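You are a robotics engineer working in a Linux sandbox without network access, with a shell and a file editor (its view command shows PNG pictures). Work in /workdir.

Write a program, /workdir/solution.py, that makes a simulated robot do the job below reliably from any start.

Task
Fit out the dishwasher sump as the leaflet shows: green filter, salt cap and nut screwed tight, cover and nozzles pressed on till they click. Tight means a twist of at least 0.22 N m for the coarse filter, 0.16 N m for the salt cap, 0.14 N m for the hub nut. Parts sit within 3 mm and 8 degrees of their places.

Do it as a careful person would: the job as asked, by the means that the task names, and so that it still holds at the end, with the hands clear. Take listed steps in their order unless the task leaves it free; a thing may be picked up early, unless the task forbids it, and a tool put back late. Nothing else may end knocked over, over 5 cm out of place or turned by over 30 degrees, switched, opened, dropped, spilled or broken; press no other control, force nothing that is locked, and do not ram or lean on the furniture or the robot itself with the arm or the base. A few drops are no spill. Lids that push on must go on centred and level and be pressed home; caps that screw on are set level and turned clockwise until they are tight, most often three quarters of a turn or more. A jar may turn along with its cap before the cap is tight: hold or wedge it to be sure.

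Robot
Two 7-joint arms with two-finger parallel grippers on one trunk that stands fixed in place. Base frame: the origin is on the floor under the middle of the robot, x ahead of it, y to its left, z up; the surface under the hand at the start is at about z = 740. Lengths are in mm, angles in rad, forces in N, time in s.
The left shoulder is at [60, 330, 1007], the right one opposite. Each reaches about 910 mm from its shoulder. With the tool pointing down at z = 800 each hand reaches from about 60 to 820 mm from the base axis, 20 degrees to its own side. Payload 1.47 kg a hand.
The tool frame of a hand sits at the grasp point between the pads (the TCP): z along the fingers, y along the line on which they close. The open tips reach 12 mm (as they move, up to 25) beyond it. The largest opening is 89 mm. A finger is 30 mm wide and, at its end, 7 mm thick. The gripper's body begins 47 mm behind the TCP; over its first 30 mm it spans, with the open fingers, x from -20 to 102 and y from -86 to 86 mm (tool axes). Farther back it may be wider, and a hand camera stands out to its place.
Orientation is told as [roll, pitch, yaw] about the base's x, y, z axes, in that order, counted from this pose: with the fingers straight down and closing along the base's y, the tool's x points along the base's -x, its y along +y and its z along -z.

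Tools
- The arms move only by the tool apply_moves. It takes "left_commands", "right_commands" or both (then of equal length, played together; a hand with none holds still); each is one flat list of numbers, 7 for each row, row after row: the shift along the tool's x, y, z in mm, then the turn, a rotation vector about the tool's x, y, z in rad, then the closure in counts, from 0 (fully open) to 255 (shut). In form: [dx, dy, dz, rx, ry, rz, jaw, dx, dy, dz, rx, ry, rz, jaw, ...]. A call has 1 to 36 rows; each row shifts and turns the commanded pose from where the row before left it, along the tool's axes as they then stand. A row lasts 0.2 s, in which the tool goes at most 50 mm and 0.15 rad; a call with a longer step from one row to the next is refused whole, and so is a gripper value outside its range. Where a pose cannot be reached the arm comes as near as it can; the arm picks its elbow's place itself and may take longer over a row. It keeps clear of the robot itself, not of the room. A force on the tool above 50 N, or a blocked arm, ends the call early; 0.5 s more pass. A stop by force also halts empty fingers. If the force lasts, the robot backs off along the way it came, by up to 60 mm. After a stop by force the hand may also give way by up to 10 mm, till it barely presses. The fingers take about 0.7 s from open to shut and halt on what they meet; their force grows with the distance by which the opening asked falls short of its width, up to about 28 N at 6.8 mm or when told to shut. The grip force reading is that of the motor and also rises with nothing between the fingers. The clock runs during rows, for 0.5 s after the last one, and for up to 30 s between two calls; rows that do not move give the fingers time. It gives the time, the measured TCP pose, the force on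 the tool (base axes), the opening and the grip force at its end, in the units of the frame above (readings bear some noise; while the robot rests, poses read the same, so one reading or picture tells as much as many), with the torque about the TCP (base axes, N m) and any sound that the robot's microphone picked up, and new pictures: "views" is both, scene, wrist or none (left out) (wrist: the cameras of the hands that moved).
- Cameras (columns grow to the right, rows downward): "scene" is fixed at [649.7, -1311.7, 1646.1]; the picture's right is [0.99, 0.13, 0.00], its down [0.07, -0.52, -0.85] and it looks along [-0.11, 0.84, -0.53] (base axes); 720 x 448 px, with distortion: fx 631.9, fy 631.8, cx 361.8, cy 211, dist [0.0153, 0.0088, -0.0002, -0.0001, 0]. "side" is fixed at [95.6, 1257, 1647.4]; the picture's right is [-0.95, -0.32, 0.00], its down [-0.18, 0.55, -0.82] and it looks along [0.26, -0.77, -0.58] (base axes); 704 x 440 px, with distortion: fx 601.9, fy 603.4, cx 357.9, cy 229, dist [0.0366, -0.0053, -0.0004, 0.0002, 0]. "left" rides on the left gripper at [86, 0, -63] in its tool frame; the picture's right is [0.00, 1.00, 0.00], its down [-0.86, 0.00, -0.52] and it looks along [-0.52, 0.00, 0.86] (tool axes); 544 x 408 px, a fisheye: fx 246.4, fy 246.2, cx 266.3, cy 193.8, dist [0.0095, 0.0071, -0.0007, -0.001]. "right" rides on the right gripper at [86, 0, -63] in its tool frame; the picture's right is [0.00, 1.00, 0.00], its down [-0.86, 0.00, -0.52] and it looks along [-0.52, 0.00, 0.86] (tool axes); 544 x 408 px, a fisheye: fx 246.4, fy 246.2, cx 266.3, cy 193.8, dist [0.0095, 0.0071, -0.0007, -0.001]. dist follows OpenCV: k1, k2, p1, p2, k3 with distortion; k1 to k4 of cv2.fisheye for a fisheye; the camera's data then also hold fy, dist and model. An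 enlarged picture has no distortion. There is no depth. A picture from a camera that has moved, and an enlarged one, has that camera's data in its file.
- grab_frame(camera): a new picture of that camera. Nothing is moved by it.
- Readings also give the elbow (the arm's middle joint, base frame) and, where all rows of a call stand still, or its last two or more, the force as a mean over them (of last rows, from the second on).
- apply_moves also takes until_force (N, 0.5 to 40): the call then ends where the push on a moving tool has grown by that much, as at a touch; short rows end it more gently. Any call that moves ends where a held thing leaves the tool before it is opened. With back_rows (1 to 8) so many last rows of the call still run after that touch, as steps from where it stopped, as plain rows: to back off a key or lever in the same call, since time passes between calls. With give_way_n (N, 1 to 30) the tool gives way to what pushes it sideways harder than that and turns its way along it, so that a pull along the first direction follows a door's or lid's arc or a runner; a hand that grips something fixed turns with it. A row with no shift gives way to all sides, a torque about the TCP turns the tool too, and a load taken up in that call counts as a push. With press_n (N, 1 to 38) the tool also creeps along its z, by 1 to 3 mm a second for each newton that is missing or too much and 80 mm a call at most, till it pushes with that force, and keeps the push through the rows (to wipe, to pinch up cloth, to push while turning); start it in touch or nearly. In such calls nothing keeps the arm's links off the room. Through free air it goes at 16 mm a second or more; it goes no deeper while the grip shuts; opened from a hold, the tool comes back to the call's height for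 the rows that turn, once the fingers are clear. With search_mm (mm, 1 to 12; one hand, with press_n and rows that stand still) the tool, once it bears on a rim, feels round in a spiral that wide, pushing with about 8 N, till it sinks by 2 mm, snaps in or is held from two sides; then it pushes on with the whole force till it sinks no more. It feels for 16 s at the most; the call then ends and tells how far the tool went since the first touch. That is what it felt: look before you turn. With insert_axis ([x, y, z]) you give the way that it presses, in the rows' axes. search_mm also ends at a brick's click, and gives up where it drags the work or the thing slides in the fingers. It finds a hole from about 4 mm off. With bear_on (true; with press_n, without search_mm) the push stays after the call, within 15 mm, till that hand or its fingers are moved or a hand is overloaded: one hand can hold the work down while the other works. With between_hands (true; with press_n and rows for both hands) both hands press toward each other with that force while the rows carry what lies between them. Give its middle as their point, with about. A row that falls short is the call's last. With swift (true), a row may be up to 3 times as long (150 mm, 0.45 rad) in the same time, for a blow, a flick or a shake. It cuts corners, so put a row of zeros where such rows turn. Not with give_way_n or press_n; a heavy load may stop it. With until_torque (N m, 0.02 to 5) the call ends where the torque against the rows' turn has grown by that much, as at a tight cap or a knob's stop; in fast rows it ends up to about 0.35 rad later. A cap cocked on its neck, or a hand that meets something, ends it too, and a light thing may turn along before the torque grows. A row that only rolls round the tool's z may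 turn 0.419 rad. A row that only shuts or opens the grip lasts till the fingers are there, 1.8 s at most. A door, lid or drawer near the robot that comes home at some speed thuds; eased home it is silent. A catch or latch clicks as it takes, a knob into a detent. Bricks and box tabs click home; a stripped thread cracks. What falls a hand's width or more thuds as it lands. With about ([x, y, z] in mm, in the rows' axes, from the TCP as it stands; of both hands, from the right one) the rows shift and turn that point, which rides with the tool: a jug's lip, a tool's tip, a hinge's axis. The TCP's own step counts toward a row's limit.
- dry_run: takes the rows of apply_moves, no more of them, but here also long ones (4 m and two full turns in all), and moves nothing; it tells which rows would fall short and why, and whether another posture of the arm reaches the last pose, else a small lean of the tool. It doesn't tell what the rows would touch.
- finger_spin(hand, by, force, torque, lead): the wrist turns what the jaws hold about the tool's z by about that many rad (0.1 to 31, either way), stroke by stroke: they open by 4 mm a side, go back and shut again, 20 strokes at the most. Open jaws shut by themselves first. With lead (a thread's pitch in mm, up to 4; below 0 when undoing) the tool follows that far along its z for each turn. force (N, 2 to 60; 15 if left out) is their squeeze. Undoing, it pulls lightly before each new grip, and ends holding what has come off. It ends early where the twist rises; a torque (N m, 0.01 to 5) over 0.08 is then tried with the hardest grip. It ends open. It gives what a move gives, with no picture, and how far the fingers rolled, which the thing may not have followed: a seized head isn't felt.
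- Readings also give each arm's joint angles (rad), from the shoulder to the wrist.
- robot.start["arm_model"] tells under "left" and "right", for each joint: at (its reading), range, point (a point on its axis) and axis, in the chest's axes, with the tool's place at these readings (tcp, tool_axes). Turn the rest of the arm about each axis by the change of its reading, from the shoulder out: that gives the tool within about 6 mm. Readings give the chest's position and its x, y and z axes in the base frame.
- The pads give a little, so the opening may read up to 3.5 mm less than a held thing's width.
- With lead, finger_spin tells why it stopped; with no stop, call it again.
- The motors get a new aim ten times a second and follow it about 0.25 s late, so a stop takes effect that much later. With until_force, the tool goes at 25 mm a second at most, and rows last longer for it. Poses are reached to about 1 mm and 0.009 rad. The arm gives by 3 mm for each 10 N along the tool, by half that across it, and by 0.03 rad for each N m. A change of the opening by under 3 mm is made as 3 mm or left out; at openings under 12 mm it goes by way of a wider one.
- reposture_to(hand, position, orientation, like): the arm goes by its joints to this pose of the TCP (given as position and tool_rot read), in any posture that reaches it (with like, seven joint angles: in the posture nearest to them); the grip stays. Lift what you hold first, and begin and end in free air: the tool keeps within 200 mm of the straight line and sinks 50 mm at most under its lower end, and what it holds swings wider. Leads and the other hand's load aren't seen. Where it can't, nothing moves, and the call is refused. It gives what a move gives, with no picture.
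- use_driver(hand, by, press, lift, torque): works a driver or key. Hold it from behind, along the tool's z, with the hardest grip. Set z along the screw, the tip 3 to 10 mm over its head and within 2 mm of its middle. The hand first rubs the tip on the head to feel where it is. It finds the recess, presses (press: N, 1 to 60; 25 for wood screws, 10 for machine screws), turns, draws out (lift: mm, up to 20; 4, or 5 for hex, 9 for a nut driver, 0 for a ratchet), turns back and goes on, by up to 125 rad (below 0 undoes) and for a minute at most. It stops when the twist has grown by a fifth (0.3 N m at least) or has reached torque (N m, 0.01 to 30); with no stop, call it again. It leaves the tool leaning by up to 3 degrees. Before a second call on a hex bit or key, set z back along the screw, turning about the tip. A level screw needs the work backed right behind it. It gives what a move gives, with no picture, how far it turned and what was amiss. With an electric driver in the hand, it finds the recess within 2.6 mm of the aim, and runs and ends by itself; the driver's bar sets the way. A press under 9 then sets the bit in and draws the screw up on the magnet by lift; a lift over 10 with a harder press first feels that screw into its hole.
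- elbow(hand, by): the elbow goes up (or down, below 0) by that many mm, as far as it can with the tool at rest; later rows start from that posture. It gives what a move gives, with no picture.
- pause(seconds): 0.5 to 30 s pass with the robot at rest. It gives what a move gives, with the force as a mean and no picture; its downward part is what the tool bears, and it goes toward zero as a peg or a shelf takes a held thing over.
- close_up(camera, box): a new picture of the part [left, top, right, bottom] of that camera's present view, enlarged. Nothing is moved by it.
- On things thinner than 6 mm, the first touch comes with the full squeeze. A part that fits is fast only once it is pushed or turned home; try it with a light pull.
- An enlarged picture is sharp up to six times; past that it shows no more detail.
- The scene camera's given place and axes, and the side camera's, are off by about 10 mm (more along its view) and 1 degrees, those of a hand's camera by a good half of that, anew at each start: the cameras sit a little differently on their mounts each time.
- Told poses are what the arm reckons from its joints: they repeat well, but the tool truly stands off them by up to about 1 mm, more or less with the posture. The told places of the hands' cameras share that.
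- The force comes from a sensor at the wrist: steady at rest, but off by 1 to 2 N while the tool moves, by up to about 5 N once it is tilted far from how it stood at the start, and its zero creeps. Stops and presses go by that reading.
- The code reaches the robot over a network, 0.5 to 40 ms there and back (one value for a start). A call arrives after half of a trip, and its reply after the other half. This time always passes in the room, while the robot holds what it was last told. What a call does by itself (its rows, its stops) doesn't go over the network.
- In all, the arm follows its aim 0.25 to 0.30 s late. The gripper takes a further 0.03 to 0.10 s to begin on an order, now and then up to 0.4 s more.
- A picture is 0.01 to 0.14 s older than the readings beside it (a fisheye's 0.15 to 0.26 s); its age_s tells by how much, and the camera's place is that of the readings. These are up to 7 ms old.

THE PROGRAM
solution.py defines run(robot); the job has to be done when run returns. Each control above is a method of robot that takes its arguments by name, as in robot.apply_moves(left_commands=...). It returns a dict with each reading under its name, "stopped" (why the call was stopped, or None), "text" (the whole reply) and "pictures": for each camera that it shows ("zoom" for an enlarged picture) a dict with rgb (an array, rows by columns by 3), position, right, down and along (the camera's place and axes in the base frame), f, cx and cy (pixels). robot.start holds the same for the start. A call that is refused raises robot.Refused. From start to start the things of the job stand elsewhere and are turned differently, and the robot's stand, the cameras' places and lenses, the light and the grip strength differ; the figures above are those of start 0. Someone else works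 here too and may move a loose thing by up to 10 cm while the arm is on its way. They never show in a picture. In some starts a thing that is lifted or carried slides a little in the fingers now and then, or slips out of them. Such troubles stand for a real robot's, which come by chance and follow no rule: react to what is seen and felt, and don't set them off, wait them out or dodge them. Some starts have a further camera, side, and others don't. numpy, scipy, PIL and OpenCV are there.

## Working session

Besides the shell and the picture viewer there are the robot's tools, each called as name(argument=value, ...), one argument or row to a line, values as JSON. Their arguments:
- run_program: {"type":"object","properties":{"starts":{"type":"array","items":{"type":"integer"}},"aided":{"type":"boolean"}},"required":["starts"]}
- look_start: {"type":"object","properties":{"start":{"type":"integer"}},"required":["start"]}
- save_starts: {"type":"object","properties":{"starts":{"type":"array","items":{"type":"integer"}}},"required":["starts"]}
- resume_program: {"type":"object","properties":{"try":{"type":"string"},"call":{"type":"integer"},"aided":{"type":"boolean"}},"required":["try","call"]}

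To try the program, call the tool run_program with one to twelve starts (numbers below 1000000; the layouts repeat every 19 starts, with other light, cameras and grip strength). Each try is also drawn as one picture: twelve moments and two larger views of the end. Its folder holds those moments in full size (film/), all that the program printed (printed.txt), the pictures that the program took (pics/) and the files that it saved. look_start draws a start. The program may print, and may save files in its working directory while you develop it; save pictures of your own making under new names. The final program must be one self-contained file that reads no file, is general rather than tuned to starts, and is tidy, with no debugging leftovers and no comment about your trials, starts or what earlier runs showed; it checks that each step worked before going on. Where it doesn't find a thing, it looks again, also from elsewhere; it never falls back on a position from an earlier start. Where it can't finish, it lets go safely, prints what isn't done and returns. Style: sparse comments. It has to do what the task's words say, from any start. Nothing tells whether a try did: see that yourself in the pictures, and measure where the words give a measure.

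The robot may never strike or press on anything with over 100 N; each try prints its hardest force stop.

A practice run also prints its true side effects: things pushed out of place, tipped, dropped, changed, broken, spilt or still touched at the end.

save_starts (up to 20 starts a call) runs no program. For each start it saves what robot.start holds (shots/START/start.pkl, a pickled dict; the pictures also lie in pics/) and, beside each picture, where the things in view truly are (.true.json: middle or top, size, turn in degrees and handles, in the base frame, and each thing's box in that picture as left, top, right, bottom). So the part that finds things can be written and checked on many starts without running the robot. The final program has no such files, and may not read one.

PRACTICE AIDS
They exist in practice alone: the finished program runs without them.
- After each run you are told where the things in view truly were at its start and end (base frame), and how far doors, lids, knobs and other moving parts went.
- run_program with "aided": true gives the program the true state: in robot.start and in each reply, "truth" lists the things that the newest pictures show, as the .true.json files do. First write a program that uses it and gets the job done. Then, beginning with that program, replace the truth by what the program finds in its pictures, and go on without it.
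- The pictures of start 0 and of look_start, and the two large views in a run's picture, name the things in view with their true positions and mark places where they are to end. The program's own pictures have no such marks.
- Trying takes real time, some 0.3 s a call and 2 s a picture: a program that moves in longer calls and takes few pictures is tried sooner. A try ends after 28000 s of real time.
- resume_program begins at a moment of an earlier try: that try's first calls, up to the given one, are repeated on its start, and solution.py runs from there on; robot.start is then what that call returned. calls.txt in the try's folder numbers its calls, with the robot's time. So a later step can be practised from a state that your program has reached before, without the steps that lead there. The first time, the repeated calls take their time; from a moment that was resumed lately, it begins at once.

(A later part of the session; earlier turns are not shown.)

```bash
cd /workdir && cat src/g_job.py
```

```text
# ---------------------------------------------------------------- the job

# where round its place a part is tried, in turn
NUDGES = [0 * Z] + [r * heading(k * TAU / 6 + r) for r in (1.2, 2.4) for k in range(6)]

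# how far a carried part, or a nozzle, is likely to have moved along and about the tool's axes
HELD = {False: ((0.3, 0.1, 2), (0.01, 0.05, 0.01)), True: ((1, 0.1, 0.3), (0.01, 0.03, 0.01))}


class Job(Cell):
    def seats(self, part, count):
        """The poses in which a part can be set on its place."""
        kind, sump = part.kind, self.the(SUMP)
        if kind in NOZZLES:
            arm = self.the(SPRAY_ARM)
            used = [thing.place.p[0] for thing in self.things if thing.base is arm]
            free = [x for x in NOZZLES[kind] if all(abs(x - other) > 10 for other in used)]
            frame = arm.pose if arm.base else sump.pose @ Pose(SPRAY_ARM.seat)
            sockets = [frame(x * X + kind.seat) for x in free[:2] if abs(x) == abs(free[0])]
            return [pose for socket in sockets for pose in turns_of(kind, Pose(socket), count)]
        pitch, turns = kind.thread[:2] if kind.thread else (0, 0)
        return turns_of(kind, (sump.pose @ Pose(kind.seat) + pitch * turns * Z).spun(TAU * turns), count)

    def setting(self, hand, terrain, part, hold, count=24):
        """The best stance in which the hand sets a part on its place, of so many turns of the part."""
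        stances = []
        for seat in self.seats(part, count):
            lead = STANDOFF * Z - 65 * unit((seat @ hold.tool).axis * [1, 1, 0]) if part.kind in NOZZLES else STANDOFF * Z
            stances.append(hold.on(seat, lead=lead))
        return self.choose(hand, terrain, stances)

    def settings(self, terrain, part):
        """(hold, stance at the seat) for the holds with which either hand can fit the part, cheapest first."""
        found = [(hold, self.setting(hand, terrain, part, hold))
                 for hand in self.hands for hold in upright_holds(part.kind, (0, 0.2, -0.2))]
        found = sorted((each for each in found if each[1]), key=lambda each: each[1].cost)
        return [each for each in found if each[1].slack > 0.2] or found

    def grasp(self, terrain, kind, pose, settings):
        """The best grasp from which a part at this pose goes straight to its place, or None."""
        if angle(pose.axis, Z) > 0.7 and kind not in NOZZLES:
            return None
        best, lead = None, 20 * (Z if lies(pose) else pose.axis)
        for hold, setting in settings:
            stances = [hold.on(each, setting.cost - hold.cost, lead) for each in turns_of(kind, pose)]
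            best = self.choose(setting.hand, terrain, stances, best.cost if best else np.inf) or best
        return best

    def clearings(self, terrain, kind, shoulders, near):
        """Flat, free points of the table and the boards that these shoulders reach with ease, the best first."""
        plain, inland, found = terrain.plain[::CELL, ::CELL], ndimage.binary_erosion(self.table, iterations=15), []
        for floor in (TABLE, TABLE + BOARD):
            room = CELL * ndimage.distance_transform_edt(inland & (np.abs(plain - floor) < 1.5)) - min(kind.shape.radius, 50)
            for cell in 10 * np.argwhere(room[::10, ::10] > 10):
                point = np.array([*(CORNER + CELL * cell), floor])
                strain = sum(max(0, abs(norm((point - shoulder)[:2]) - 460) - 140) for shoulder in shoulders)
                strain += max(0, 250 - norm((point - self.the(SUMP).pose([*TOWER, 0]))[:2]))
                found.append((strain / 25 - min(room[tuple(cell)], 55) / 12 + norm(point - near) / 400, point))
        points = []
        for _, point in sorted(found, key=lambda each: each[0]):
            if all(norm(point - other) > 45 for other in points):
                points.append(point)
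            if len(points) == 8:
                break
        return points

    def releases(self, hand, terrain, kind, hold, points):
        """The stances in which the hand can put a held part down at these points, cheapest first."""
        stances, lands = [], landing(kind, hold)
        for (rank, point), yaw in itertools.product(enumerate(points), np.arange(12) * TAU / 12) if lands else ():
            pose = Pose(point, turn(yaw * Z)) @ lands[1]
            under = pose(kind.shape.points)
            if terrain.height(under, 5).max() < point[2] + 2 and terrain.height(under).min() > point[2] - 2:
                stances.append(hold.on(pose + 1.0 * Z, lands[0] + 0.4 * rank, STANDOFF * Z))
        self.rate(hand, terrain, stances)
        return sorted((stance for stance in stances if stance.cost < np.inf), key=lambda stance: stance.cost)

    def detour(self, part, settings):
        """A grasp and a release that leave the part where, and the way up, it can be taken for fitting; or None."""
        kind, pose, terrain = part.kind, part.pose, self.terrain(part)
        if part.tilt < 0.7 and kind not in NOZZLES:
            holds = upright_holds(kind, (0, 0.2, -0.2, 0.4, -0.4, 0.6, -0.6))
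            stances = [hold.on(each, 0, 20 * pose.axis) for hold in holds for each in turns_of(kind, pose)]
        else:
            holds = lying_holds(kind, part.tilt if lies(pose) else np.pi * (part.tilt > 1)) if kind.waist else []
            skews = (0, 0.3, -0.3, 0.6, -0.6, 0.9, -0.9)[:7 if kind in NOZZLES else 3]
            stances = [hold.on(each.turned(turn(skew * Z), each(kind.waist[1] * Z)), 5 * abs(skew), 20 * Z)
                       for hold, each, skew in itertools.product(holds, turns_of(kind, pose, 4), skews) if abs(skew) < hold.gape / 13]
        stances = [stance for stance in stances if stance.crowding(terrain) < np.inf]
        landings = {hold: landing(kind, hold) for hold in {stance.hold for stance in stances}}
        options = []
        for hand in self.hands:
            left = [stance for stance in stances if landings[stance.hold]]
            for _ in range(3):
                grasp = self.choose(hand, terrain, [stance.dearer(landings[stance.hold][0]) for stance in left])
                if grasp:
                    options.append(grasp)
                    left = [stance for stance in left if norm(turn_of(stance.hold.tool.R @ grasp.hold.tool.R.T)) > 0.1]
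        for grasp in sorted(options, key=lambda stance: stance.cost):
            shoulders = [grasp.hand.shoulder] + [setting.hand.shoulder for _, setting in settings[:1]]
            points = self.clearings(terrain, kind, shoulders, part.centre)
            for release in self.releases(grasp.hand, terrain, kind, grasp.hold, points)[:10]:
                tilt = min(kind.tilts, key=lambda tilt: abs(tilt - angle(release.part.axis, Z)))
                floor = float(terrain.height(release.part.p))
                rest = resting(kind.shape, tilt, bearing(release.part.axis), *release.part(kind.shape.centre)[:2], floor)
                rest = rest.spun(release.part.yaw - rest.yaw) if tilt == 0 else rest
                if not settings or tilt != kind.tilts[0] or self.grasp(terrain, kind, rest, settings):
                    return grasp, release

    def pick(self, part, grasp):
        hand, kind = grasp.hand, part.kind
        hand.set_jaws(grasp.width + grasp.gape)
        self.travel(hand, grasp.tool + (grasp.lead + 20 * Z), grasp.joints)
        if hand.play(line(hand.aim, grasp.tool + grasp.lead, 5) + line(grasp.tool + grasp.lead, grasp.tool, 4), until_force=6):
            raise Setback(f"the fingers met something beside the {kind.name}")
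        hand.rest()
        view = self.look(hand, part.centre, min(kind.shape.radius + 8, 90), part)
        pose, agreement = fit(kind.shape, part.pose, [view], (2,) + FINE, doubt((2, 2, 0.2), (0.005, 0.005, 0.03)))
        if len(view.edges(kind.shape, part.pose)[0]) < 30:
            pose = part.pose
        elif agreement < SEEN:
            raise Setback(f"the {kind.name} is no longer where it was")
        error = (grasp.tool.p + pose(kind.shape.centre) - part.centre - hand.pose.p) * [1, 1, 0]
        if norm(error) > 0.8:
            hand.move(hand.aim + error)
        hand.set_jaws(0)
        if abs(hand.width - grasp.width) > min(0.5 * grasp.width, 6):
            raise Setback(f"the fingers did not close on the {kind.name}")
        hand.load, hand.hold = part, Stance(pose.inv() @ hand.pose, hand.width, grasp.gape, leeway=1.5)
        part.put(pose)
        hand.go(hand.aim + grasp.lead, hand.aim + (grasp.lead + 15 * Z), pace=10)

    def check_grip(self, hand, shift, twist):
        """Measures how the load sits in the fingers, given how far it may have moved along the tool's axes.

        True if it has slid much further than that.
        """
        kind, hold = hand.load.kind, hand.hold
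        hand.rest()
        view = self.look(hand, hand.carried(kind.shape.centre), min(kind.shape.radius + 8, 90), hand.load)
        guess = view.tool @ hold.tool.inv()
        pose, agreement = fit(kind.shape, guess, [view], (2,) + FINE, doubt(shift, twist, view.tool.R))
        if agreement < max(SEEN, 0.8 * hold.agreement):
            pads = view.tool([0, 0, reach(hand.width) - 6])
            guesses = [guess.turned(turn(a * view.tool.R[:, 1]), pads) + -drop * Z for a in (0, -0.2, 0.2) for drop in (0, 3, 6, 10)]
            pose, agreement = max([(pose, agreement + 0.05)] + [
                fit(kind.shape, each, [view], (3, 2) + FINE, doubt((3, 0.3, 3), (0.02, 0.2, 0.02), view.tool.R)) for each in guesses],
                key=lambda each: each[1])
        if agreement < SEEN + 0.05:
            raise Setback(f"the {kind.name} has moved in the fingers")
        hold.tool, hold.agreement = pose.inv() @ view.tool, agreement
        return norm(pose.p - guess.p) > 3 or angle(pose.axis, guess.axis) > 0.07

    def let_go(self, hand, base=None):
        part, pose = hand.load, hand.carried
        hand.load = None
        part.put(pose, base)
        hand.set_jaws(hand.hold.width + hand.hold.gape)
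        hand.go(hand.aim + 30 * Z, pace=10)

    def put_down(self, hand, release):
        self.travel(hand, release.tool + release.lead, release.joints)
        hand.tare()
        hand.move(release.tool + -2.5 * Z, 3, until_force=4)
        hand.ease_off()
        self.let_go(hand)

    def unload(self, hand):
        part, terrain = hand.load, self.terrain(hand.load)
        points = self.clearings(terrain, part.kind, [hand.shoulder], hand.aim.p)
        releases = self.releases(hand, terrain, part.kind, hand.hold, points)
        if not releases:
            raise Setback(f"no place was found to put the {part.kind.name} down")
        self.put_down(hand, releases[0])

    def shift(self, part, settings=()):
        """Moves a loose part to a free place. False if no way to do that is found."""
        plan = self.detour(part, settings)
        if plan:
            self.pick(part, plan[0])
            self.put_down(plan[0].hand, plan[1])
        return bool(plan)

    def bring_out(self, part):
        """Moves a part into the open if it would be hemmed in once the parts before it are on the sump."""
        kind, sump = part.kind, self.the(SUMP)
        earlier = [Thing(each, sump.pose @ Pose(each.seat)) for each in STEPS[:STEPS.index(kind)] if each not in NOZZLES]
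        settings, later = self.settings(self.terrain(part), part), self.terrain(part, besides=earlier)
        grasp = self.grasp(later, kind, part.pose, settings)
        if (not grasp or grasp.crowding(later)) and self.study(self.nearest(part.centre), part):
            self.shift(part, settings)

    def drag(self, part):
        """Draws a part into the open with the shut fingertips pressed on its top. False if they can't get there."""
        terrain, points = self.terrain(part), part.pose(part.kind.shape.points)
        floor, tops = points[:, 2].min(), points[points[:, 2] > points[:, 2].max() - 0.6]
        tops += 3 * unit(tops.mean(0) - tops)
        ground = Terrain(self.others(part), TABLE * ndimage.binary_erosion(self.table, iterations=10).repeat(CELL, 0).repeat(CELL, 1))

        def hemmed(way):
            passed = ground.height(points + np.linspace(0.2, 1, 5)[:, None, None] * way) - floor
            if ((passed > 3) & (passed < DECK - 10)).any() or np.median(passed, axis=1).min() < -10:
                return np.inf
            beside = sum(np.clip(terrain.height(points + way, margin) - floor, 0, DECK).mean() for margin in (5, 15, 50))
            return beside + norm(way) * (1 + np.clip(passed, 0, DECK).mean()) / 8

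        tips = [(0, 0), (0, 12), (0, -12)] + [(lean, -PAD * np.sign(lean)) for lean in (0.3, -0.3, 0.6, -0.6)]
        touches = [Stance(pinch(0, top, tool_down(yaw, lean), offset, 0), 0, 0, 2 * abs(lean) + abs(offset) / 20)
                   for top in tops[::len(tops) // 12 + 1] for yaw in np.arange(16) * TAU / 16 for lean, offset in tips]
        touches = [touch for touch in touches if touch.crowding(terrain) < np.inf]
        ways = [r * heading(k * TAU / 16) for r in (12, 20, 30, 45, 65, 90) for k in range(16)]
        ways = sorted((way for way in ways if hemmed(way) < hemmed(0 * Z)),
                      key=lambda way: hemmed(way) + 20 * self.daring * self.dice.random())
        for way, hand in itertools.product(ways[:20], self.hands):
            stance = self.choose(hand, terrain, [Stance(touch.tool, 0, 0, touch.cost, way) for touch in touches])
            if stance:
                break
        else:
            return False
        hand.set_jaws(0)
        self.travel(hand, stance.tool + STANDOFF * Z, stance.joints)
        hand.go(stance.tool + 5 * Z, pace=10)
        hand.tare()
        hand.sink(stance.tool.p[2], 3)
        steps = int(norm(way) / 4)
        for _ in range(steps):
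            if norm(hand.felt[:2]) < 10 and hand.pose.p[2] > stance.tool.p[2] - 3:
                hand.bear(4, way / steps, 0)
        part.put(part.pose + (hand.pose.p - stance.tool.p) * [1, 1, 0])
        hand.go(hand.aim + STANDOFF * Z, pace=10)
        return True

    def dislodge(self, part, settings):
        """Shifts a part, if need be with the spray arm turned aside; or shifts a part that hems it in; or drags it out."""
        arm = self.the(SPRAY_ARM)
        if self.shift(part, settings):
            return
        if arm.base and norm((part.centre - arm.pose.p)[:2]) < 280:
            self.turn_arm(bearing(arm.base.pose.local(part.centre) - SPRAY_ARM.seat) + np.pi / 2, 0.2)
            if self.shift(part, settings):
                return
        gaps = {thing: np.linalg.norm(thing.pose(thing.kind.shape.points) - part.centre, axis=1).min() - part.kind.shape.radius
                for thing in self.others(part) if thing.kind in STEPS and not thing.base}
        for thing in sorted(gaps, key=gaps.get):
            if gaps[thing] < 70 and self.study(self.nearest(thing.centre), thing) and self.shift(thing):
                return
        if not self.drag(part):
            raise Setback(f"no way was found to take the {part.kind.name}")
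< truncated lines 251-314 >
...f"the {part.kind.name} can't be fitted with this grip")

    def insert(self, hand):
        """Lowers the load onto its place on the sump, feeling round it if need be, and lets go."""
        part, kind, sump = hand.load, hand.load.kind, self.the(SUMP)
        entry = kind.entry - (kind.thread[0] * kind.thread[1] if kind.thread else 0)
        seat = sump.pose.inv() @ self.bring(hand, entry - 8)
        self.sight_sump(hand, sump.pose(seat.p))
        goal, clicks = sump.pose @ seat @ hand.hold.tool, hand.clicks
        hand.go(goal + (entry + 8) * Z, pace=10)
        hand.tare()
        for nudge in NUDGES[:1 if kind.clicks else None]:
            hand.move(goal + (nudge + (entry + 4) * Z), 10)
            hand.sink(goal.p[2], 21 if kind.clicks else 5)
            hand.ease_off()
            if hand.pose.p[2] - goal.p[2] < (8.5 if kind.clicks else np.clip(entry - 3, 3.5, 6)):
                break
        else:
            raise Setback(f"the {kind.name} did not go onto its place")
        part.fast = kind.clicks and hand.clicks > clicks
        self.let_go(hand, sump)
        part.put(sump.pose @ seat, sump)

    def plug(self, hand):
        """Slides the held nozzle into its socket, which gives way if it is met head on, and presses it in."""
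        part, arm = hand.load, self.the(SPRAY_ARM)
        planned = self.bring(hand, 0)
        seat = Pose(arm.pose.local(planned.p), turn((planned.yaw - arm.pose.yaw) * Z))
        views = [self.look(hand, arm.pose(seat([0, 0, 9])), 50, arm)]
        self.sight_arm(views, 0.2)
        upright = turn((arm.pose @ seat).yaw * Z)
        hand.go(Pose(arm.pose(seat.p), upright) @ hand.hold.tool + STANDOFF * Z, pace=20)
        hand.rest()
        views.append(self.look(hand, arm.pose(seat([0, 0, 9])), 28, arm))
        socket, agreement = fit(SOCKET, arm.pose @ seat, views, (2,) + FINE, doubt((3, 3, 0.7), 0.001))
        if agreement < SEEN:
            raise Setback("the socket was not seen")
        goal, outward = Pose(socket.p, upright) @ hand.hold.tool, unit((socket.p - arm.pose.p) * [1, 1, 0])
        hand.go(goal + (18 * Z - 4 * outward), pace=10)
        hand.tare()
        hand.sink(goal.p[2] + 9, 2.5, 12)
        touch, clicks = hand.pose.p[2], hand.clicks
        for _ in range(5):
            if -hand.felt @ outward < 3 or touch - hand.pose.p[2] < 1:
                hand.bear(4.5, 1.4 * outward, 0)
        hand.sink(touch - 9, 8)
        if touch - hand.pose.p[2] < 2.5:
            raise Setback(f"the {part.kind.name} did not find its socket")
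        if hand.clicks == clicks:
            hand.sink(touch - 9, 18, 7)
        hand.ease_off()
        part.fast = hand.clicks > clicks
        arm.put(arm.pose.spun(wrap(bearing(hand.carried.p - arm.pose.p) - bearing(outward))), arm.base)
        self.let_go(hand, arm)
        part.put(arm.pose @ seat, arm)

    def inspect(self, part, play):
        """Makes sure that a part sits level on its place, at most `play` above it. If not, it counts as loose again."""
        kind, base, radius, views = part.kind, part.base, part.kind.shape.radius, []
        hand = min(self.hands, key=lambda hand: norm(hand.aim.p - part.centre))
        for _ in range(2):
            seen = [unit(part.centre - view.camera.p) for view in views]
            self.go_see(hand, part.centre, 145 + 1.1 * radius, lambda tool, ray: sum(unlike(ray, other) for other in seen), part)
            if kind in NOZZLES:
                self.sight_arm([self.look(hand, part.centre, 60, base, part)], 0.3)
            else:
                self.sight_sump(hand, part.centre)
            if part.fast and kind.clicks:
                return
            views.append(self.look(hand, part.centre, radius + 20, part))
            seat = base.pose @ Pose([*part.place.p[:2], kind.seat[2]], part.place.R)
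            spins = np.arange(0, TAU / kind.folds, 0.3) if kind is IMPELLER else [0]
            pose, agreement = max((fit(kind.shape, seat.spun(a) + rise * Z, views, (2,) + FINE, doubt((0.6, 0.6, 3), (0.05, 0.05, 0.2)))
                                   for a in spins for rise in np.arange(0, play, 3)), key=lambda each: each[1])
            off = seat.local(pose.p)
            if agreement > SEEN and norm(off[:2]) < 2.2 and -3 < off[2] < play and angle(pose.axis, seat.axis) < 0.08:
                part.put(seat.spun(pose.yaw - seat.yaw) + max(off[2], 0) * Z, base)
                return
        part.put(part.pose, base if part.fast else None)
        raise Setback(f"the {kind.name} does not sit on its place")

    def either(self, terrain, holds, *poses):
        """The best stance in which either hand takes a thing at the first of these poses, and can go on to the last."""
        options = []
        for hand in self.hands:
            first, last = ([hold.on(pose, lead=STANDOFF * Z) for hold in holds] for pose in (poses[0], poses[-1]))
            self.rate(hand, terrain, first + last)
            options += [(a.cost + b.cost, a) for a, b in zip(first, last)
                        if a.cost + b.cost < np.inf and hand.chain.slack(hand.chain.near([b.tool], a.joints))[0] > 0.1]
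        if not options:
            raise Setback("neither hand reaches the work")
        return min(options, key=lambda each: each[0])[1]

    def press_home(self, part):
        """Pushes a part that sits on its place down with the shut fingers till it clicks."""
        holds = [Stance(pinch(0, part.kind.height * Z, tool_down(yaw), 0, 0), 0) for yaw in np.arange(12) * TAU / 12]
        stance = self.either(self.terrain(part), holds, Pose(part.pose.p))
        hand = stance.hand
        hand.set_jaws(0)
        self.travel(hand, stance.tool + stance.lead, stance.joints)
        hand.go(stance.tool + 8 * Z, pace=10)
        hand.tare()
        clicks = hand.clicks
        hand.sink(stance.tool.p[2], 33, 24)
        hand.ease_off()
        part.fast = hand.clicks > clicks
        hand.go(stance.tool + stance.lead, pace=10)

    def screw(self, part):
        """Turns a cap that sits on its thread clockwise, stroke by stroke, till it is tight."""
        kind, sump = part.kind, self.the(SUMP)
        pitch, turns, needed, given = kind.thread
        hold, terrain = upright_holds(kind, [0])[0], self.terrain(part)
        hold.gape, hold.cost = 52 if kind.folds else 12, 0
        strokes = []
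        for hand in self.hands:
            stances = [hold.on(part.pose.spun(-a), lead=STANDOFF * Z) for a in np.arange(48) * TAU / 48]
            free = [stance.crowding(terrain) < np.inf for stance in stances]
            self.rate(hand, terrain, stances)
            for k, stance in enumerate(stances):
                if stance.cost < np.inf:
                    run = next((n for n in range(48) if not free[(k + n) % 48]), 48) - 1
                    room = 2.85 - hand.chain.sense * stance.joints[6]
                    strokes.append((min(run * TAU / 48, room, 5.0), stance))
        if not strokes:
            raise Setback(f"the {kind.name} is out of reach")
        sweep, stance = max(strokes, key=lambda each: each[0] - 0.5 * each[1].cost)
        hand = stance.hand
        hand.set_jaws(hold.width + hold.gape)
        self.travel(hand, stance.tool + stance.lead, stance.joints)
        hand.rest()
        self.sight_sump(hand, part.pose.p)
        first = stance.part.yaw

        def grip_at(a):
            return Pose(part.pose.p, turn((first - a) * Z)) @ hold.tool

        if hand.move(grip_at(0), 4, until_force=6):
            raise Setback(f"the fingers met the {kind.name}")
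        turned = skip = done = 0.0
        for _ in range(int(TAU * (turns + 1) / min(sweep, 1.8)) + 3):
            now, skip = skip + done, (first - part.pose.yaw + 0.02) % np.pi - 0.02 if kind.folds else 0
            hand.go(*(grip_at(a) for a in np.linspace(now, skip, int(abs(now - skip) / 0.13) + 2)[1:]))
            hand.set_jaws(0)
            if abs(hand.width - hold.width + 1) > 3:
                raise Setback(f"the fingers did not close on the {kind.name}")
            bare, done, stopped = hand.twist, 0.0, None
            while not stopped and done < sweep - skip - 0.02:
                ahead = TAU * turns - 0.5 - turned - done
                by = min(sweep - skip - done, ahead if ahead > 0.05 else 1.0)
                before = hand.pose
                steps = np.linspace(0, by, int(by / (0.14 if ahead > 0.05 else 0.04)) + 2)[1:]
                stopped = hand.play([hand.aim.spun(a) + -pitch * a / TAU * Z for a in steps], until_torque=0.6 * needed)
                done += (turn_of(before.R.T @ hand.pose.R)[2]) % TAU if stopped else by
            for _ in range(18 if stopped else 0):
                if hand.twist - bare > given:
                    break
                hand.play([hand.aim.spun(a) for a in np.array([1, 2, 3]) * (0.008 if kind.folds else 0.011)])
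            strain = hand.twist
            hand.set_jaws(hold.width + hold.gape)
            turned += done
            drop = min(pitch * done / TAU, max(0, part.place.p[2] - kind.seat[2]))
            part.put(part.pose.spun(-done) + -drop * Z, sump)
            if stopped and strain - hand.twist > 1.25 * needed:
                print(f"The {kind.name} is tight at {strain - hand.twist:.2f} N m.")
                part.fast = True
                hand.go(hand.aim + 30 * Z, pace=10)
                return
        raise Setback(f"the {kind.name} did not get tight")

    def regain(self):
        """Finds the sump anew, and the spray arm on it."""
        sump, arm = self.the(SUMP), self.the(SPRAY_ARM)
        views = self.circle(self.nearest(sump.centre), sump.centre, 190, 320, sump, arm)
        pose, agreement = fit(SUMP.shape, sump.pose, views, (6, 4, 3, 2) + FINE[:-2], doubt((10, 10, 0.4), (0.001, 0.001, 0.1)))
        if agreement < SEEN:
            pose = self.find_fixture(self.survey(), SUMP)
        sump.put(Pose(pose.p, turn(pose.yaw * Z)))
        if arm.base:
            self.sight_arm(views, np.pi / 2)

    def turn_arm(self, goal, limit):
        """Turns the spray arm on its hub till it lies at this angle to the sump."""
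        arm, sump = self.the(SPRAY_ARM), self.the(SUMP)
        holds = [Stance(pinch(width, np.array([x, 0, 4]), tool_down(yaw), 0, 0), width, 14, (115 - abs(x)) / 40)
                 for x, width in ((115, 30.7), (-115, 30.7), (75, 36.7), (-75, 36.7)) for yaw in (0, np.pi)]
        for _ in range(7):
            self.regain()
            error = np.clip(wrap(sump.pose.yaw + goal - arm.pose.yaw, np.pi), -0.7, 0.7)
            if abs(error) < limit:
                return
            terrain = self.terrain(arm, *(thing for thing in self.things if thing.base is arm))
            level = Pose(arm.pose.p, turn(arm.pose.yaw * Z))
            grasp = self.either(terrain, holds, level, level.spun(error))
            hand = grasp.hand
            hand.set_jaws(grasp.width + grasp.gape)
            self.travel(hand, grasp.tool + grasp.lead, grasp.joints)
            if hand.move(grasp.tool, 4, until_force=5):
                raise Setback("the fingers met the spray arm")
            hand.set_jaws(0)
            hand.play([grasp.tool.turned(turn(a * Z), level.p) for a in np.linspace(0, error, int(abs(error) / 0.03) + 2)[1:]])
            hand.set_jaws(grasp.width + grasp.gape)
            hand.go(hand.aim + STANDOFF * Z, pace=10)
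            arm.put(arm.pose.spun(error), sump)
        raise Setback("the spray arm would not stay as it was turned")

    def fit_part(self, part):
        kind = part.kind
        if not part.base:
            (self.plug if kind in NOZZLES else self.insert)(self.take(part))
        if (kind.thread or kind.clicks) and not part.fast:
            self.inspect(part, 12 if kind.thread else 9)
            (self.screw if kind.thread else self.press_home)(part)
        self.inspect(part, 2.7)

    def withdraw(self):
        """Gets the hands off the work and empty."""
        for hand in self.hands:
            if hand.load and hand.load.lost:
                hand.load.place, hand.load = Pose([*hand.carried.p[:2], TABLE]), None
            if hand.aim.p[2] < TABLE + 200:
                if not hand.load and hand.jaw == 255 and hand.width > 1:
                    hand.set_jaws(hand.width + 10)
                hand.move(hand.aim + 40 * Z, 10)
            if hand.load:
                self.unload(hand)

    def persist(self, step, *arguments, attempts=8):
        for attempt in range(attempts):
            try:
                self.daring = 0.5 * attempt
                if self.upset:
                    self.withdraw()
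                if self.upset and self.unknown == TABLE:
                    self.regain()
                self.upset = False
                return step(*arguments)
            except Setback as setback:
                trouble, self.upset = setback, True
                print(f"Setback: {setback}.")
        raise trouble

    def retire(self):
        self.withdraw()
        for hand in self.hands:
            self.park(hand)

    def get_bearings(self):
        self.things, self.unknown = [], FURNITURE
        for hand in self.hands:
            self.park(hand)
        atlas = self.survey()
        self.table = atlas.table()
        rear = atlas.xs > atlas.xs[self.table.any(1).argmax()] + 380
        furnished = rear[:, None] & ~ndimage.binary_dilation(self.table, iterations=8)
        self.room = np.where(furnished, FURNITURE, TABLE).repeat(CELL, 0).repeat(CELL, 1)
        for kind in FIXTURES[:2]:
            self.things.append(Thing(kind, self.find_fixture(atlas, kind)))
        self.unknown = TABLE + 75
        for hand in self.hands:
            self.calibrate(hand)
        atlas = Atlas(atlas.views)
        for kind in FIXTURES[2:]:
            self.things.append(Thing(kind, self.find_fixture(atlas, kind)))
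        self.find_parts(atlas)
        self.unknown = TABLE

    def do(self, kind):
        sump = self.the(SUMP)
        loose = [thing for thing in self.things if thing.kind in STEPS and not thing.base]
        for part in loose if kind in (STEPS[0], SPRAY_ARM) else ():
            beside = np.abs(sump.pose.local(part.centre)[:2]) - [149, 90]
            if part.kind is not kind and not part.lost and norm(np.maximum(beside, 0)) < 100:
                with contextlib.suppress(Setback):
                    self.persist(self.bring_out, part, attempts=2)
        self.persist(self.fit_part, min(loose, key=lambda part: (part.kind is not kind, part.lost, norm(part.centre - sump.centre))))


def run(robot):
    job, left = Job(robot), list(STEPS)
    try:
        job.persist(job.get_bearings, attempts=3)
        while left:
            job.do(left[0])
            left.pop(0)
        job.persist(job.turn_arm, 0, 0.012)
    except Setback as setback:
        print(f"Gave up: {setback}. Not done: {', '.join(kind.name for kind in left) or 'lining up the spray arm'}.")
    try:
        job.persist(job.retire, attempts=3)
    except Setback:
        print("The hands could not be drawn back.")
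```

```bash
cd /workdir && cat src/b_parts.py; wc -l src/*
```

```text
# ---------------------------------------------------------------- the things, in mm from each one's underside

TABLE, FURNITURE, BOARD, DECK = 740.0, 1060.0, 8.0, 60.0
WELL, DRAIN, PUMP, NECK, TOWER = (-55, -25), (92, -55), (36, -55), (82, 42), (0, 48)
SOCKETS = {"teal": (-55, 55, -95, 95), "orange": (-135, 135)}


class Kind:
    """What a thing looks like, and for a part how it is held and where it goes.

    folds: its symmetry about z (0 if round). tilts: the leans at which it comes to rest, the usual one first.
    grip: (width, height of the fingertips). waist: (width, height) where it can be pinched when it lies.
    seat: (x, y, z) on what bears it. entry: the height over its seat at which the two meet.
    thread: (pitch, turns, the twist that it needs, the twist that it is given).
    """

    def __init__(self, name, colour, shape, folds=0, tilts=(0,), grip=None, waist=None, seat=None, entry=0,
                 thread=None, clicks=False):
        self.name, self.colour, self.shape, self.folds, self.tilts = name, colour, shape, folds, np.radians(tilts)
        self.grip, self.waist, self.seat, self.entry, self.thread, self.clicks = grip, waist, seat, entry, thread, clicks
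        self.height = shape.corners[-1, 2]


def rounded(a, b, r):
    return [(sx * (a - r) + r * np.cos(t), sy * (b - r) + r * np.sin(t))
            for k, (sx, sy) in enumerate([(1, 1), (-1, 1), (-1, -1), (1, -1)])
            for t in np.linspace(k, k + 1, 5) * np.pi / 2]


def peg(r, height, bevel, at=(0, 0, 0), rise=None):
    return Turned([(0, 0), (r, 0), (r, height - (rise or bevel)), (r - bevel, height), (0, height)], at)


def tube(inner, outer, height, at):
    return Turned([(inner, 0), (outer, 0), (outer, height), (inner, height)], at)


SUMP = Kind("sump", "grey", folds=1, shape=Shape(
    [Slab(rounded(124.6, 89.8, 20), DECK - 10, DECK, posts=False),
     tube(17.5, 20, 8, (*PUMP, DECK)), peg(2.5, 13, 0.7, (*PUMP, DECK)), tube(20.7, 24.2, 15, (*NECK, DECK)),
     Turned([(0, 0), (20, 0), (16, 40), (9, 40), (9, 69.5), (7.5, 71), (0, 71)], (*TOWER, DECK)),
     peg(3, 8, 1.2, (-107, -62, DECK)), peg(3, 8, 1.2, (-3, 12, DECK))],
    [(*WELL, DECK, 28.1), (*DRAIN, DECK, 10.3)], step=3, bulk=[block((36, -100), (22, 34), 0, 45)]))
LEAFLET = Kind("leaflet", "print", folds=1, shape=Shape(
    [block((50, 0), (100, 412), 0, 1)], step=6,
    bulk=[block((d + 6, 0), (12, 420), 0, min(272, 1.62 * d + 22)) for d in range(0, 200, 12)]))
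RAIL_BOARD = Kind("board with rails", "wood", folds=1, shape=Shape(
    [block((0, 0), (320, 260), 0, BOARD)] + [block((100, y), (80, 8), BOARD, 15) for y in (70, -10)], step=5))
COLLAR_BOARD = Kind("board with collars", "wood", folds=1, shape=Shape(
    [block((0, 0), (320, 260), 0, BOARD)] + [tube(6, 10, 9, (x, y, BOARD)) for x in (-75, -125) for y in (5, 50, 95)],
    step=5, bulk=[peg(14, 7, 0.5, (10, 5, BOARD))]))

VALVE = Kind("check valve", "red", Shape([Turned([(0, 0), (8.6, 0), (10, 1.4), (10, 10), (13, 10), (13, 12), (6.5, 15),
                                                  (6.5, 26.5), (5, 28), (0, 28)])], step=1.5),
             tilts=(0, 114, 71, 180), grip=(13, 16), waist=(26, 11), seat=(*DRAIN, 50), entry=10)
IMPELLER = Kind("impeller", "grey", Shape([Turned([(2.8, 0), (16, 0), (16, 2), (6, 2), (6, 19.4), (5.4, 20), (2.8, 20)])]
                                          + [block((10.25, 0), (10.5, 2), 2, 12, k * TAU / 6) for k in range(6)], step=1.5),
                folds=6, tilts=(0, 90, 140), grip=(12, 13), waist=(32, 6), seat=(*PUMP, DECK), entry=13)
COVER = Kind("pump cover", "grey", Shape([peg(23.4, 25, 1, rise=2.6)]),
             tilts=(0, 90), grip=(47, 11), waist=(47, 12), seat=(*PUMP, 60.5), entry=20, clicks=True)
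SALT_CAP = Kind("salt cap", "blue", Shape([peg(28.5, 18, 1.5)]),
                tilts=(0, 90), grip=(57, 6), waist=(57, 9), seat=(*NECK, DECK), entry=15, thread=(4, 1.5, 0.16, 0.32))
PLATE = Kind("sieve plate", "grey", Shape([block((0, 0), (120, 92), 0, 1.8), block((44, 0), (3.4, 35.5), 1.8, 18),
                                           block((-44, 0), (3.4, 35.5), 1.8, 18)],
                                          [(0, 0, 1.8, 28.2), (52, 37, 1.8, 3.8), (-52, -37, 1.8, 3.8)], step=3),
             folds=2, grip=(4, 5), seat=(*WELL, DECK), entry=8)
FINE_FILTER = Kind("fine filter", "grey", Shape([Turned([(24.4, 0), (25.8, 0), (27, 1.5), (27, 49.2), (31, 49.2), (31, 51.3),
                                                         (27.5, 51.3), (27.5, 60), (24.4, 60)])], step=2.5),
                   tilts=(0, 85), grip=(55, 52), waist=(54, 29), seat=(*WELL, 13), entry=49)
COARSE_FILTER = Kind("coarse filter", "green", Shape([Turned([(0, 0), (21.6, 0), (23.6, 3.8), (23.6, 40.4), (27.5, 40.4),
                                                              (27.5, 43.7), (20, 43.7), (20, 3), (0, 3)]),
                                                      block((0, 0), (48.4, 8), 43.7, 60)], step=2.5),
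                     folds=2, tilts=(0, 85), grip=(8, 46), waist=(47, 22), seat=(*WELL, 34), entry=39,
                     thread=(4, 0.77, 0.22, 0.42))
RING = Kind("bearing ring", "yellow", Shape([Turned([(9.4, 0), (15.5, 0), (16, 0.5), (16, 4.5), (15.5, 5), (9.4, 5)])],
                                            step=1.5), grip=(32, 0.5), seat=(*TOWER, 100), entry=31)
SPRAY_ARM = Kind("spray arm", "grey", Shape([Slab([(149, -11.5), (149, 11.5), (15, 22), (-15, 22), (-149, 11.5),
                                                   (-149, -11.5), (-15, -22), (15, -22)], 0, 16, posts=False)],
                                            [(0, 0, 16, 9.35)] + [(x, 0, 16, 5.2) for x in sum(SOCKETS.values(), ())], step=3),
                 folds=2, grip=(45, 2.5), seat=(*TOWER, 105), entry=26)
NUT = Kind("hub nut", "grey", Shape([Turned([(0, 0), (13.4, 0), (15, 1.6), (15, 13), (13.9, 16), (0, 16)])], step=1.5),
           tilts=(0, 90), grip=(30, 4.5), waist=(30, 8), seat=(*TOWER, 121), entry=10, thread=(2, 4.5, 0.14, 0.24))
TEAL, ORANGE = (Kind(f"{colour} nozzle", colour, Shape([Turned([(0, 0), (3.8, 0), (5, 1.2), (5, 9), (9, 9), (9, 18), (6, 22),
                                                                (0, 22)])], step=1.2),
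                     tilts=(90, 64, 0, 180), waist=(18, 13.5), seat=(0, 0, 7), entry=9, clicks=True) for colour in SOCKETS)

SOCKET = Shape([], [(0, 0, 9, 5.2)])

FIXTURES = [SUMP, LEAFLET, COLLAR_BOARD, RAIL_BOARD]
NOZZLES = {TEAL: SOCKETS["teal"], ORANGE: SOCKETS["orange"]}
STEPS = [VALVE, IMPELLER, COVER, SALT_CAP, PLATE, FINE_FILTER, COARSE_FILTER, RING, SPRAY_ARM, NUT] + 4 * [TEAL] + 2 * [ORANGE]
   223 src/a_geom.py
    93 src/b_parts.py
   120 src/c2_spot.py
   160 src/c_vision.py
   324 src/d_arm.py
   167 src/e_plan.py
   253 src/f_robot.py
   605 src/g_job.py
  1945 total
```

```bash
cd /workdir && sed -i 's/thread=(4, 1.5, 0.16, 0.32)/thread=(4, 1.5, 0.16, 0.28)/' src/b_parts.py && ./mk.sh final && wc -l solution.py && grep -n "open(\|import \|pickle\|json" solution.py && python3 -c "import ast;ast.parse(open('solution.py').read())" && cp solution.py keep/final_054.py; sed -n 248,318p src/g_job.py
```

```text
1945 solution.py
1945 solution.py
1:import collections
2:import contextlib
3:import copy
4:import functools
5:import itertools
7:import cv2
8:import numpy as np
9:from scipy import ndimage
10:from scipy.spatial.transform import Rotation
                return
        if not self.drag(part):
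            raise Setback(f"no way was found to take the {part.kind.name}")

    def present(self, nozzle):
        """Turns the spray arm if that makes the nozzle's socket much easier to reach."""
        arm, costs = self.the(SPRAY_ARM), {}
        now = arm.place
        for by in (0, 0.3, -0.3, 0.6, -0.6, 0.9, -0.9, 1.2, -1.2):
            arm.place = now.spun(by)
            settings = self.settings(self.terrain(nozzle), nozzle)
            costs[by] = settings[0][1].cost + abs(by) + 2 * bool(by) if settings else np.inf
            if costs[0] < 3:
                break
        arm.place, by = now, min(costs, key=costs.get)
        if by:
            self.turn_arm(now.yaw + by, 0.1)

    def take(self, part):
        """Gets the part into a hand that can fit it, by way of a free place if need be."""
        for _ in range(5):
            if part.kind in NOZZLES:
                self.present(part)
            if part.lost or not self.study(self.nearest(part.centre), part):
                self.search(part)
            terrain = self.terrain(part)
            settings = self.settings(terrain, part)
            if not settings:
                raise Setback(f"the place of the {part.kind.name} is out of reach")
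            grasp = self.grasp(terrain, part.kind, part.pose, settings)
            if grasp:
                self.pick(part, grasp)
                self.check_grip(grasp.hand, (0.05, 0.7, 2) if lies(part.pose) else (1, 1, 0.3), 0.05)
                return grasp.hand
            self.dislodge(part, settings)
        raise Setback(f"the {part.kind.name} would not stay as it was put")

    def sight_sump(self, hand, point):
        sump = self.the(SUMP)
        view = self.look(hand, (point + sump.pose([0, 0, DECK])) / 2, 115, sump)
        pose, agreement = fit(SUMP.shape, sump.pose, [view], (2.5, 2) + FINE[:-2], doubt((3, 3, 0.4), (0.001, 0.001, 0.03)))
        if agreement < SEEN:
            raise Setback("the sump is no longer where it was")
        sump.put(Pose(pose.p, turn(pose.yaw * Z)))

    def sight_arm(self, views, span):
        """Finds how the spray arm has turned, within `span`, and tipped on its hub."""
        arm, sump = self.the(SPRAY_ARM), self.the(SUMP)
        level = Pose(sump.pose(SPRAY_ARM.seat), turn(arm.pose.yaw * Z))
        fits = [fit(SPRAY_ARM.shape, level.spun(a), views, (3, 2) + FINE[:-2], doubt(0.5, (0.01, 0.01, 0.1)))
                for a in np.linspace(-span, span, 2 * int(span / 0.06) + 1)]
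        pose, agreement = max(fits, key=lambda each: each[1])
        if agreement < SEEN:
            raise Setback("the spray arm was not seen")
        arm.put(pose, sump)

    def bring(self, hand, over):
        """Carries the load to this height over its place and measures the grip there. Gives its seat."""
        part = hand.load
        for _ in range(3):
            setting = self.setting(hand, self.terrain(part), part, hand.hold, 72)
            if not setting:
                break
            self.travel(hand, setting.tool + setting.lead + over * Z, setting.joints)
            if not self.check_grip(hand, *HELD[part.kind in NOZZLES]):
                return setting.part
        raise Setback(f"the {part.kind.name} can't be fitted with this grip")

    def insert(self, hand):
        """Lowers the load onto its place on the sump, feeling round it if need be, and lets go."""
        part, kind, sump = hand.load, hand.load.kind, self.the(SUMP)
```

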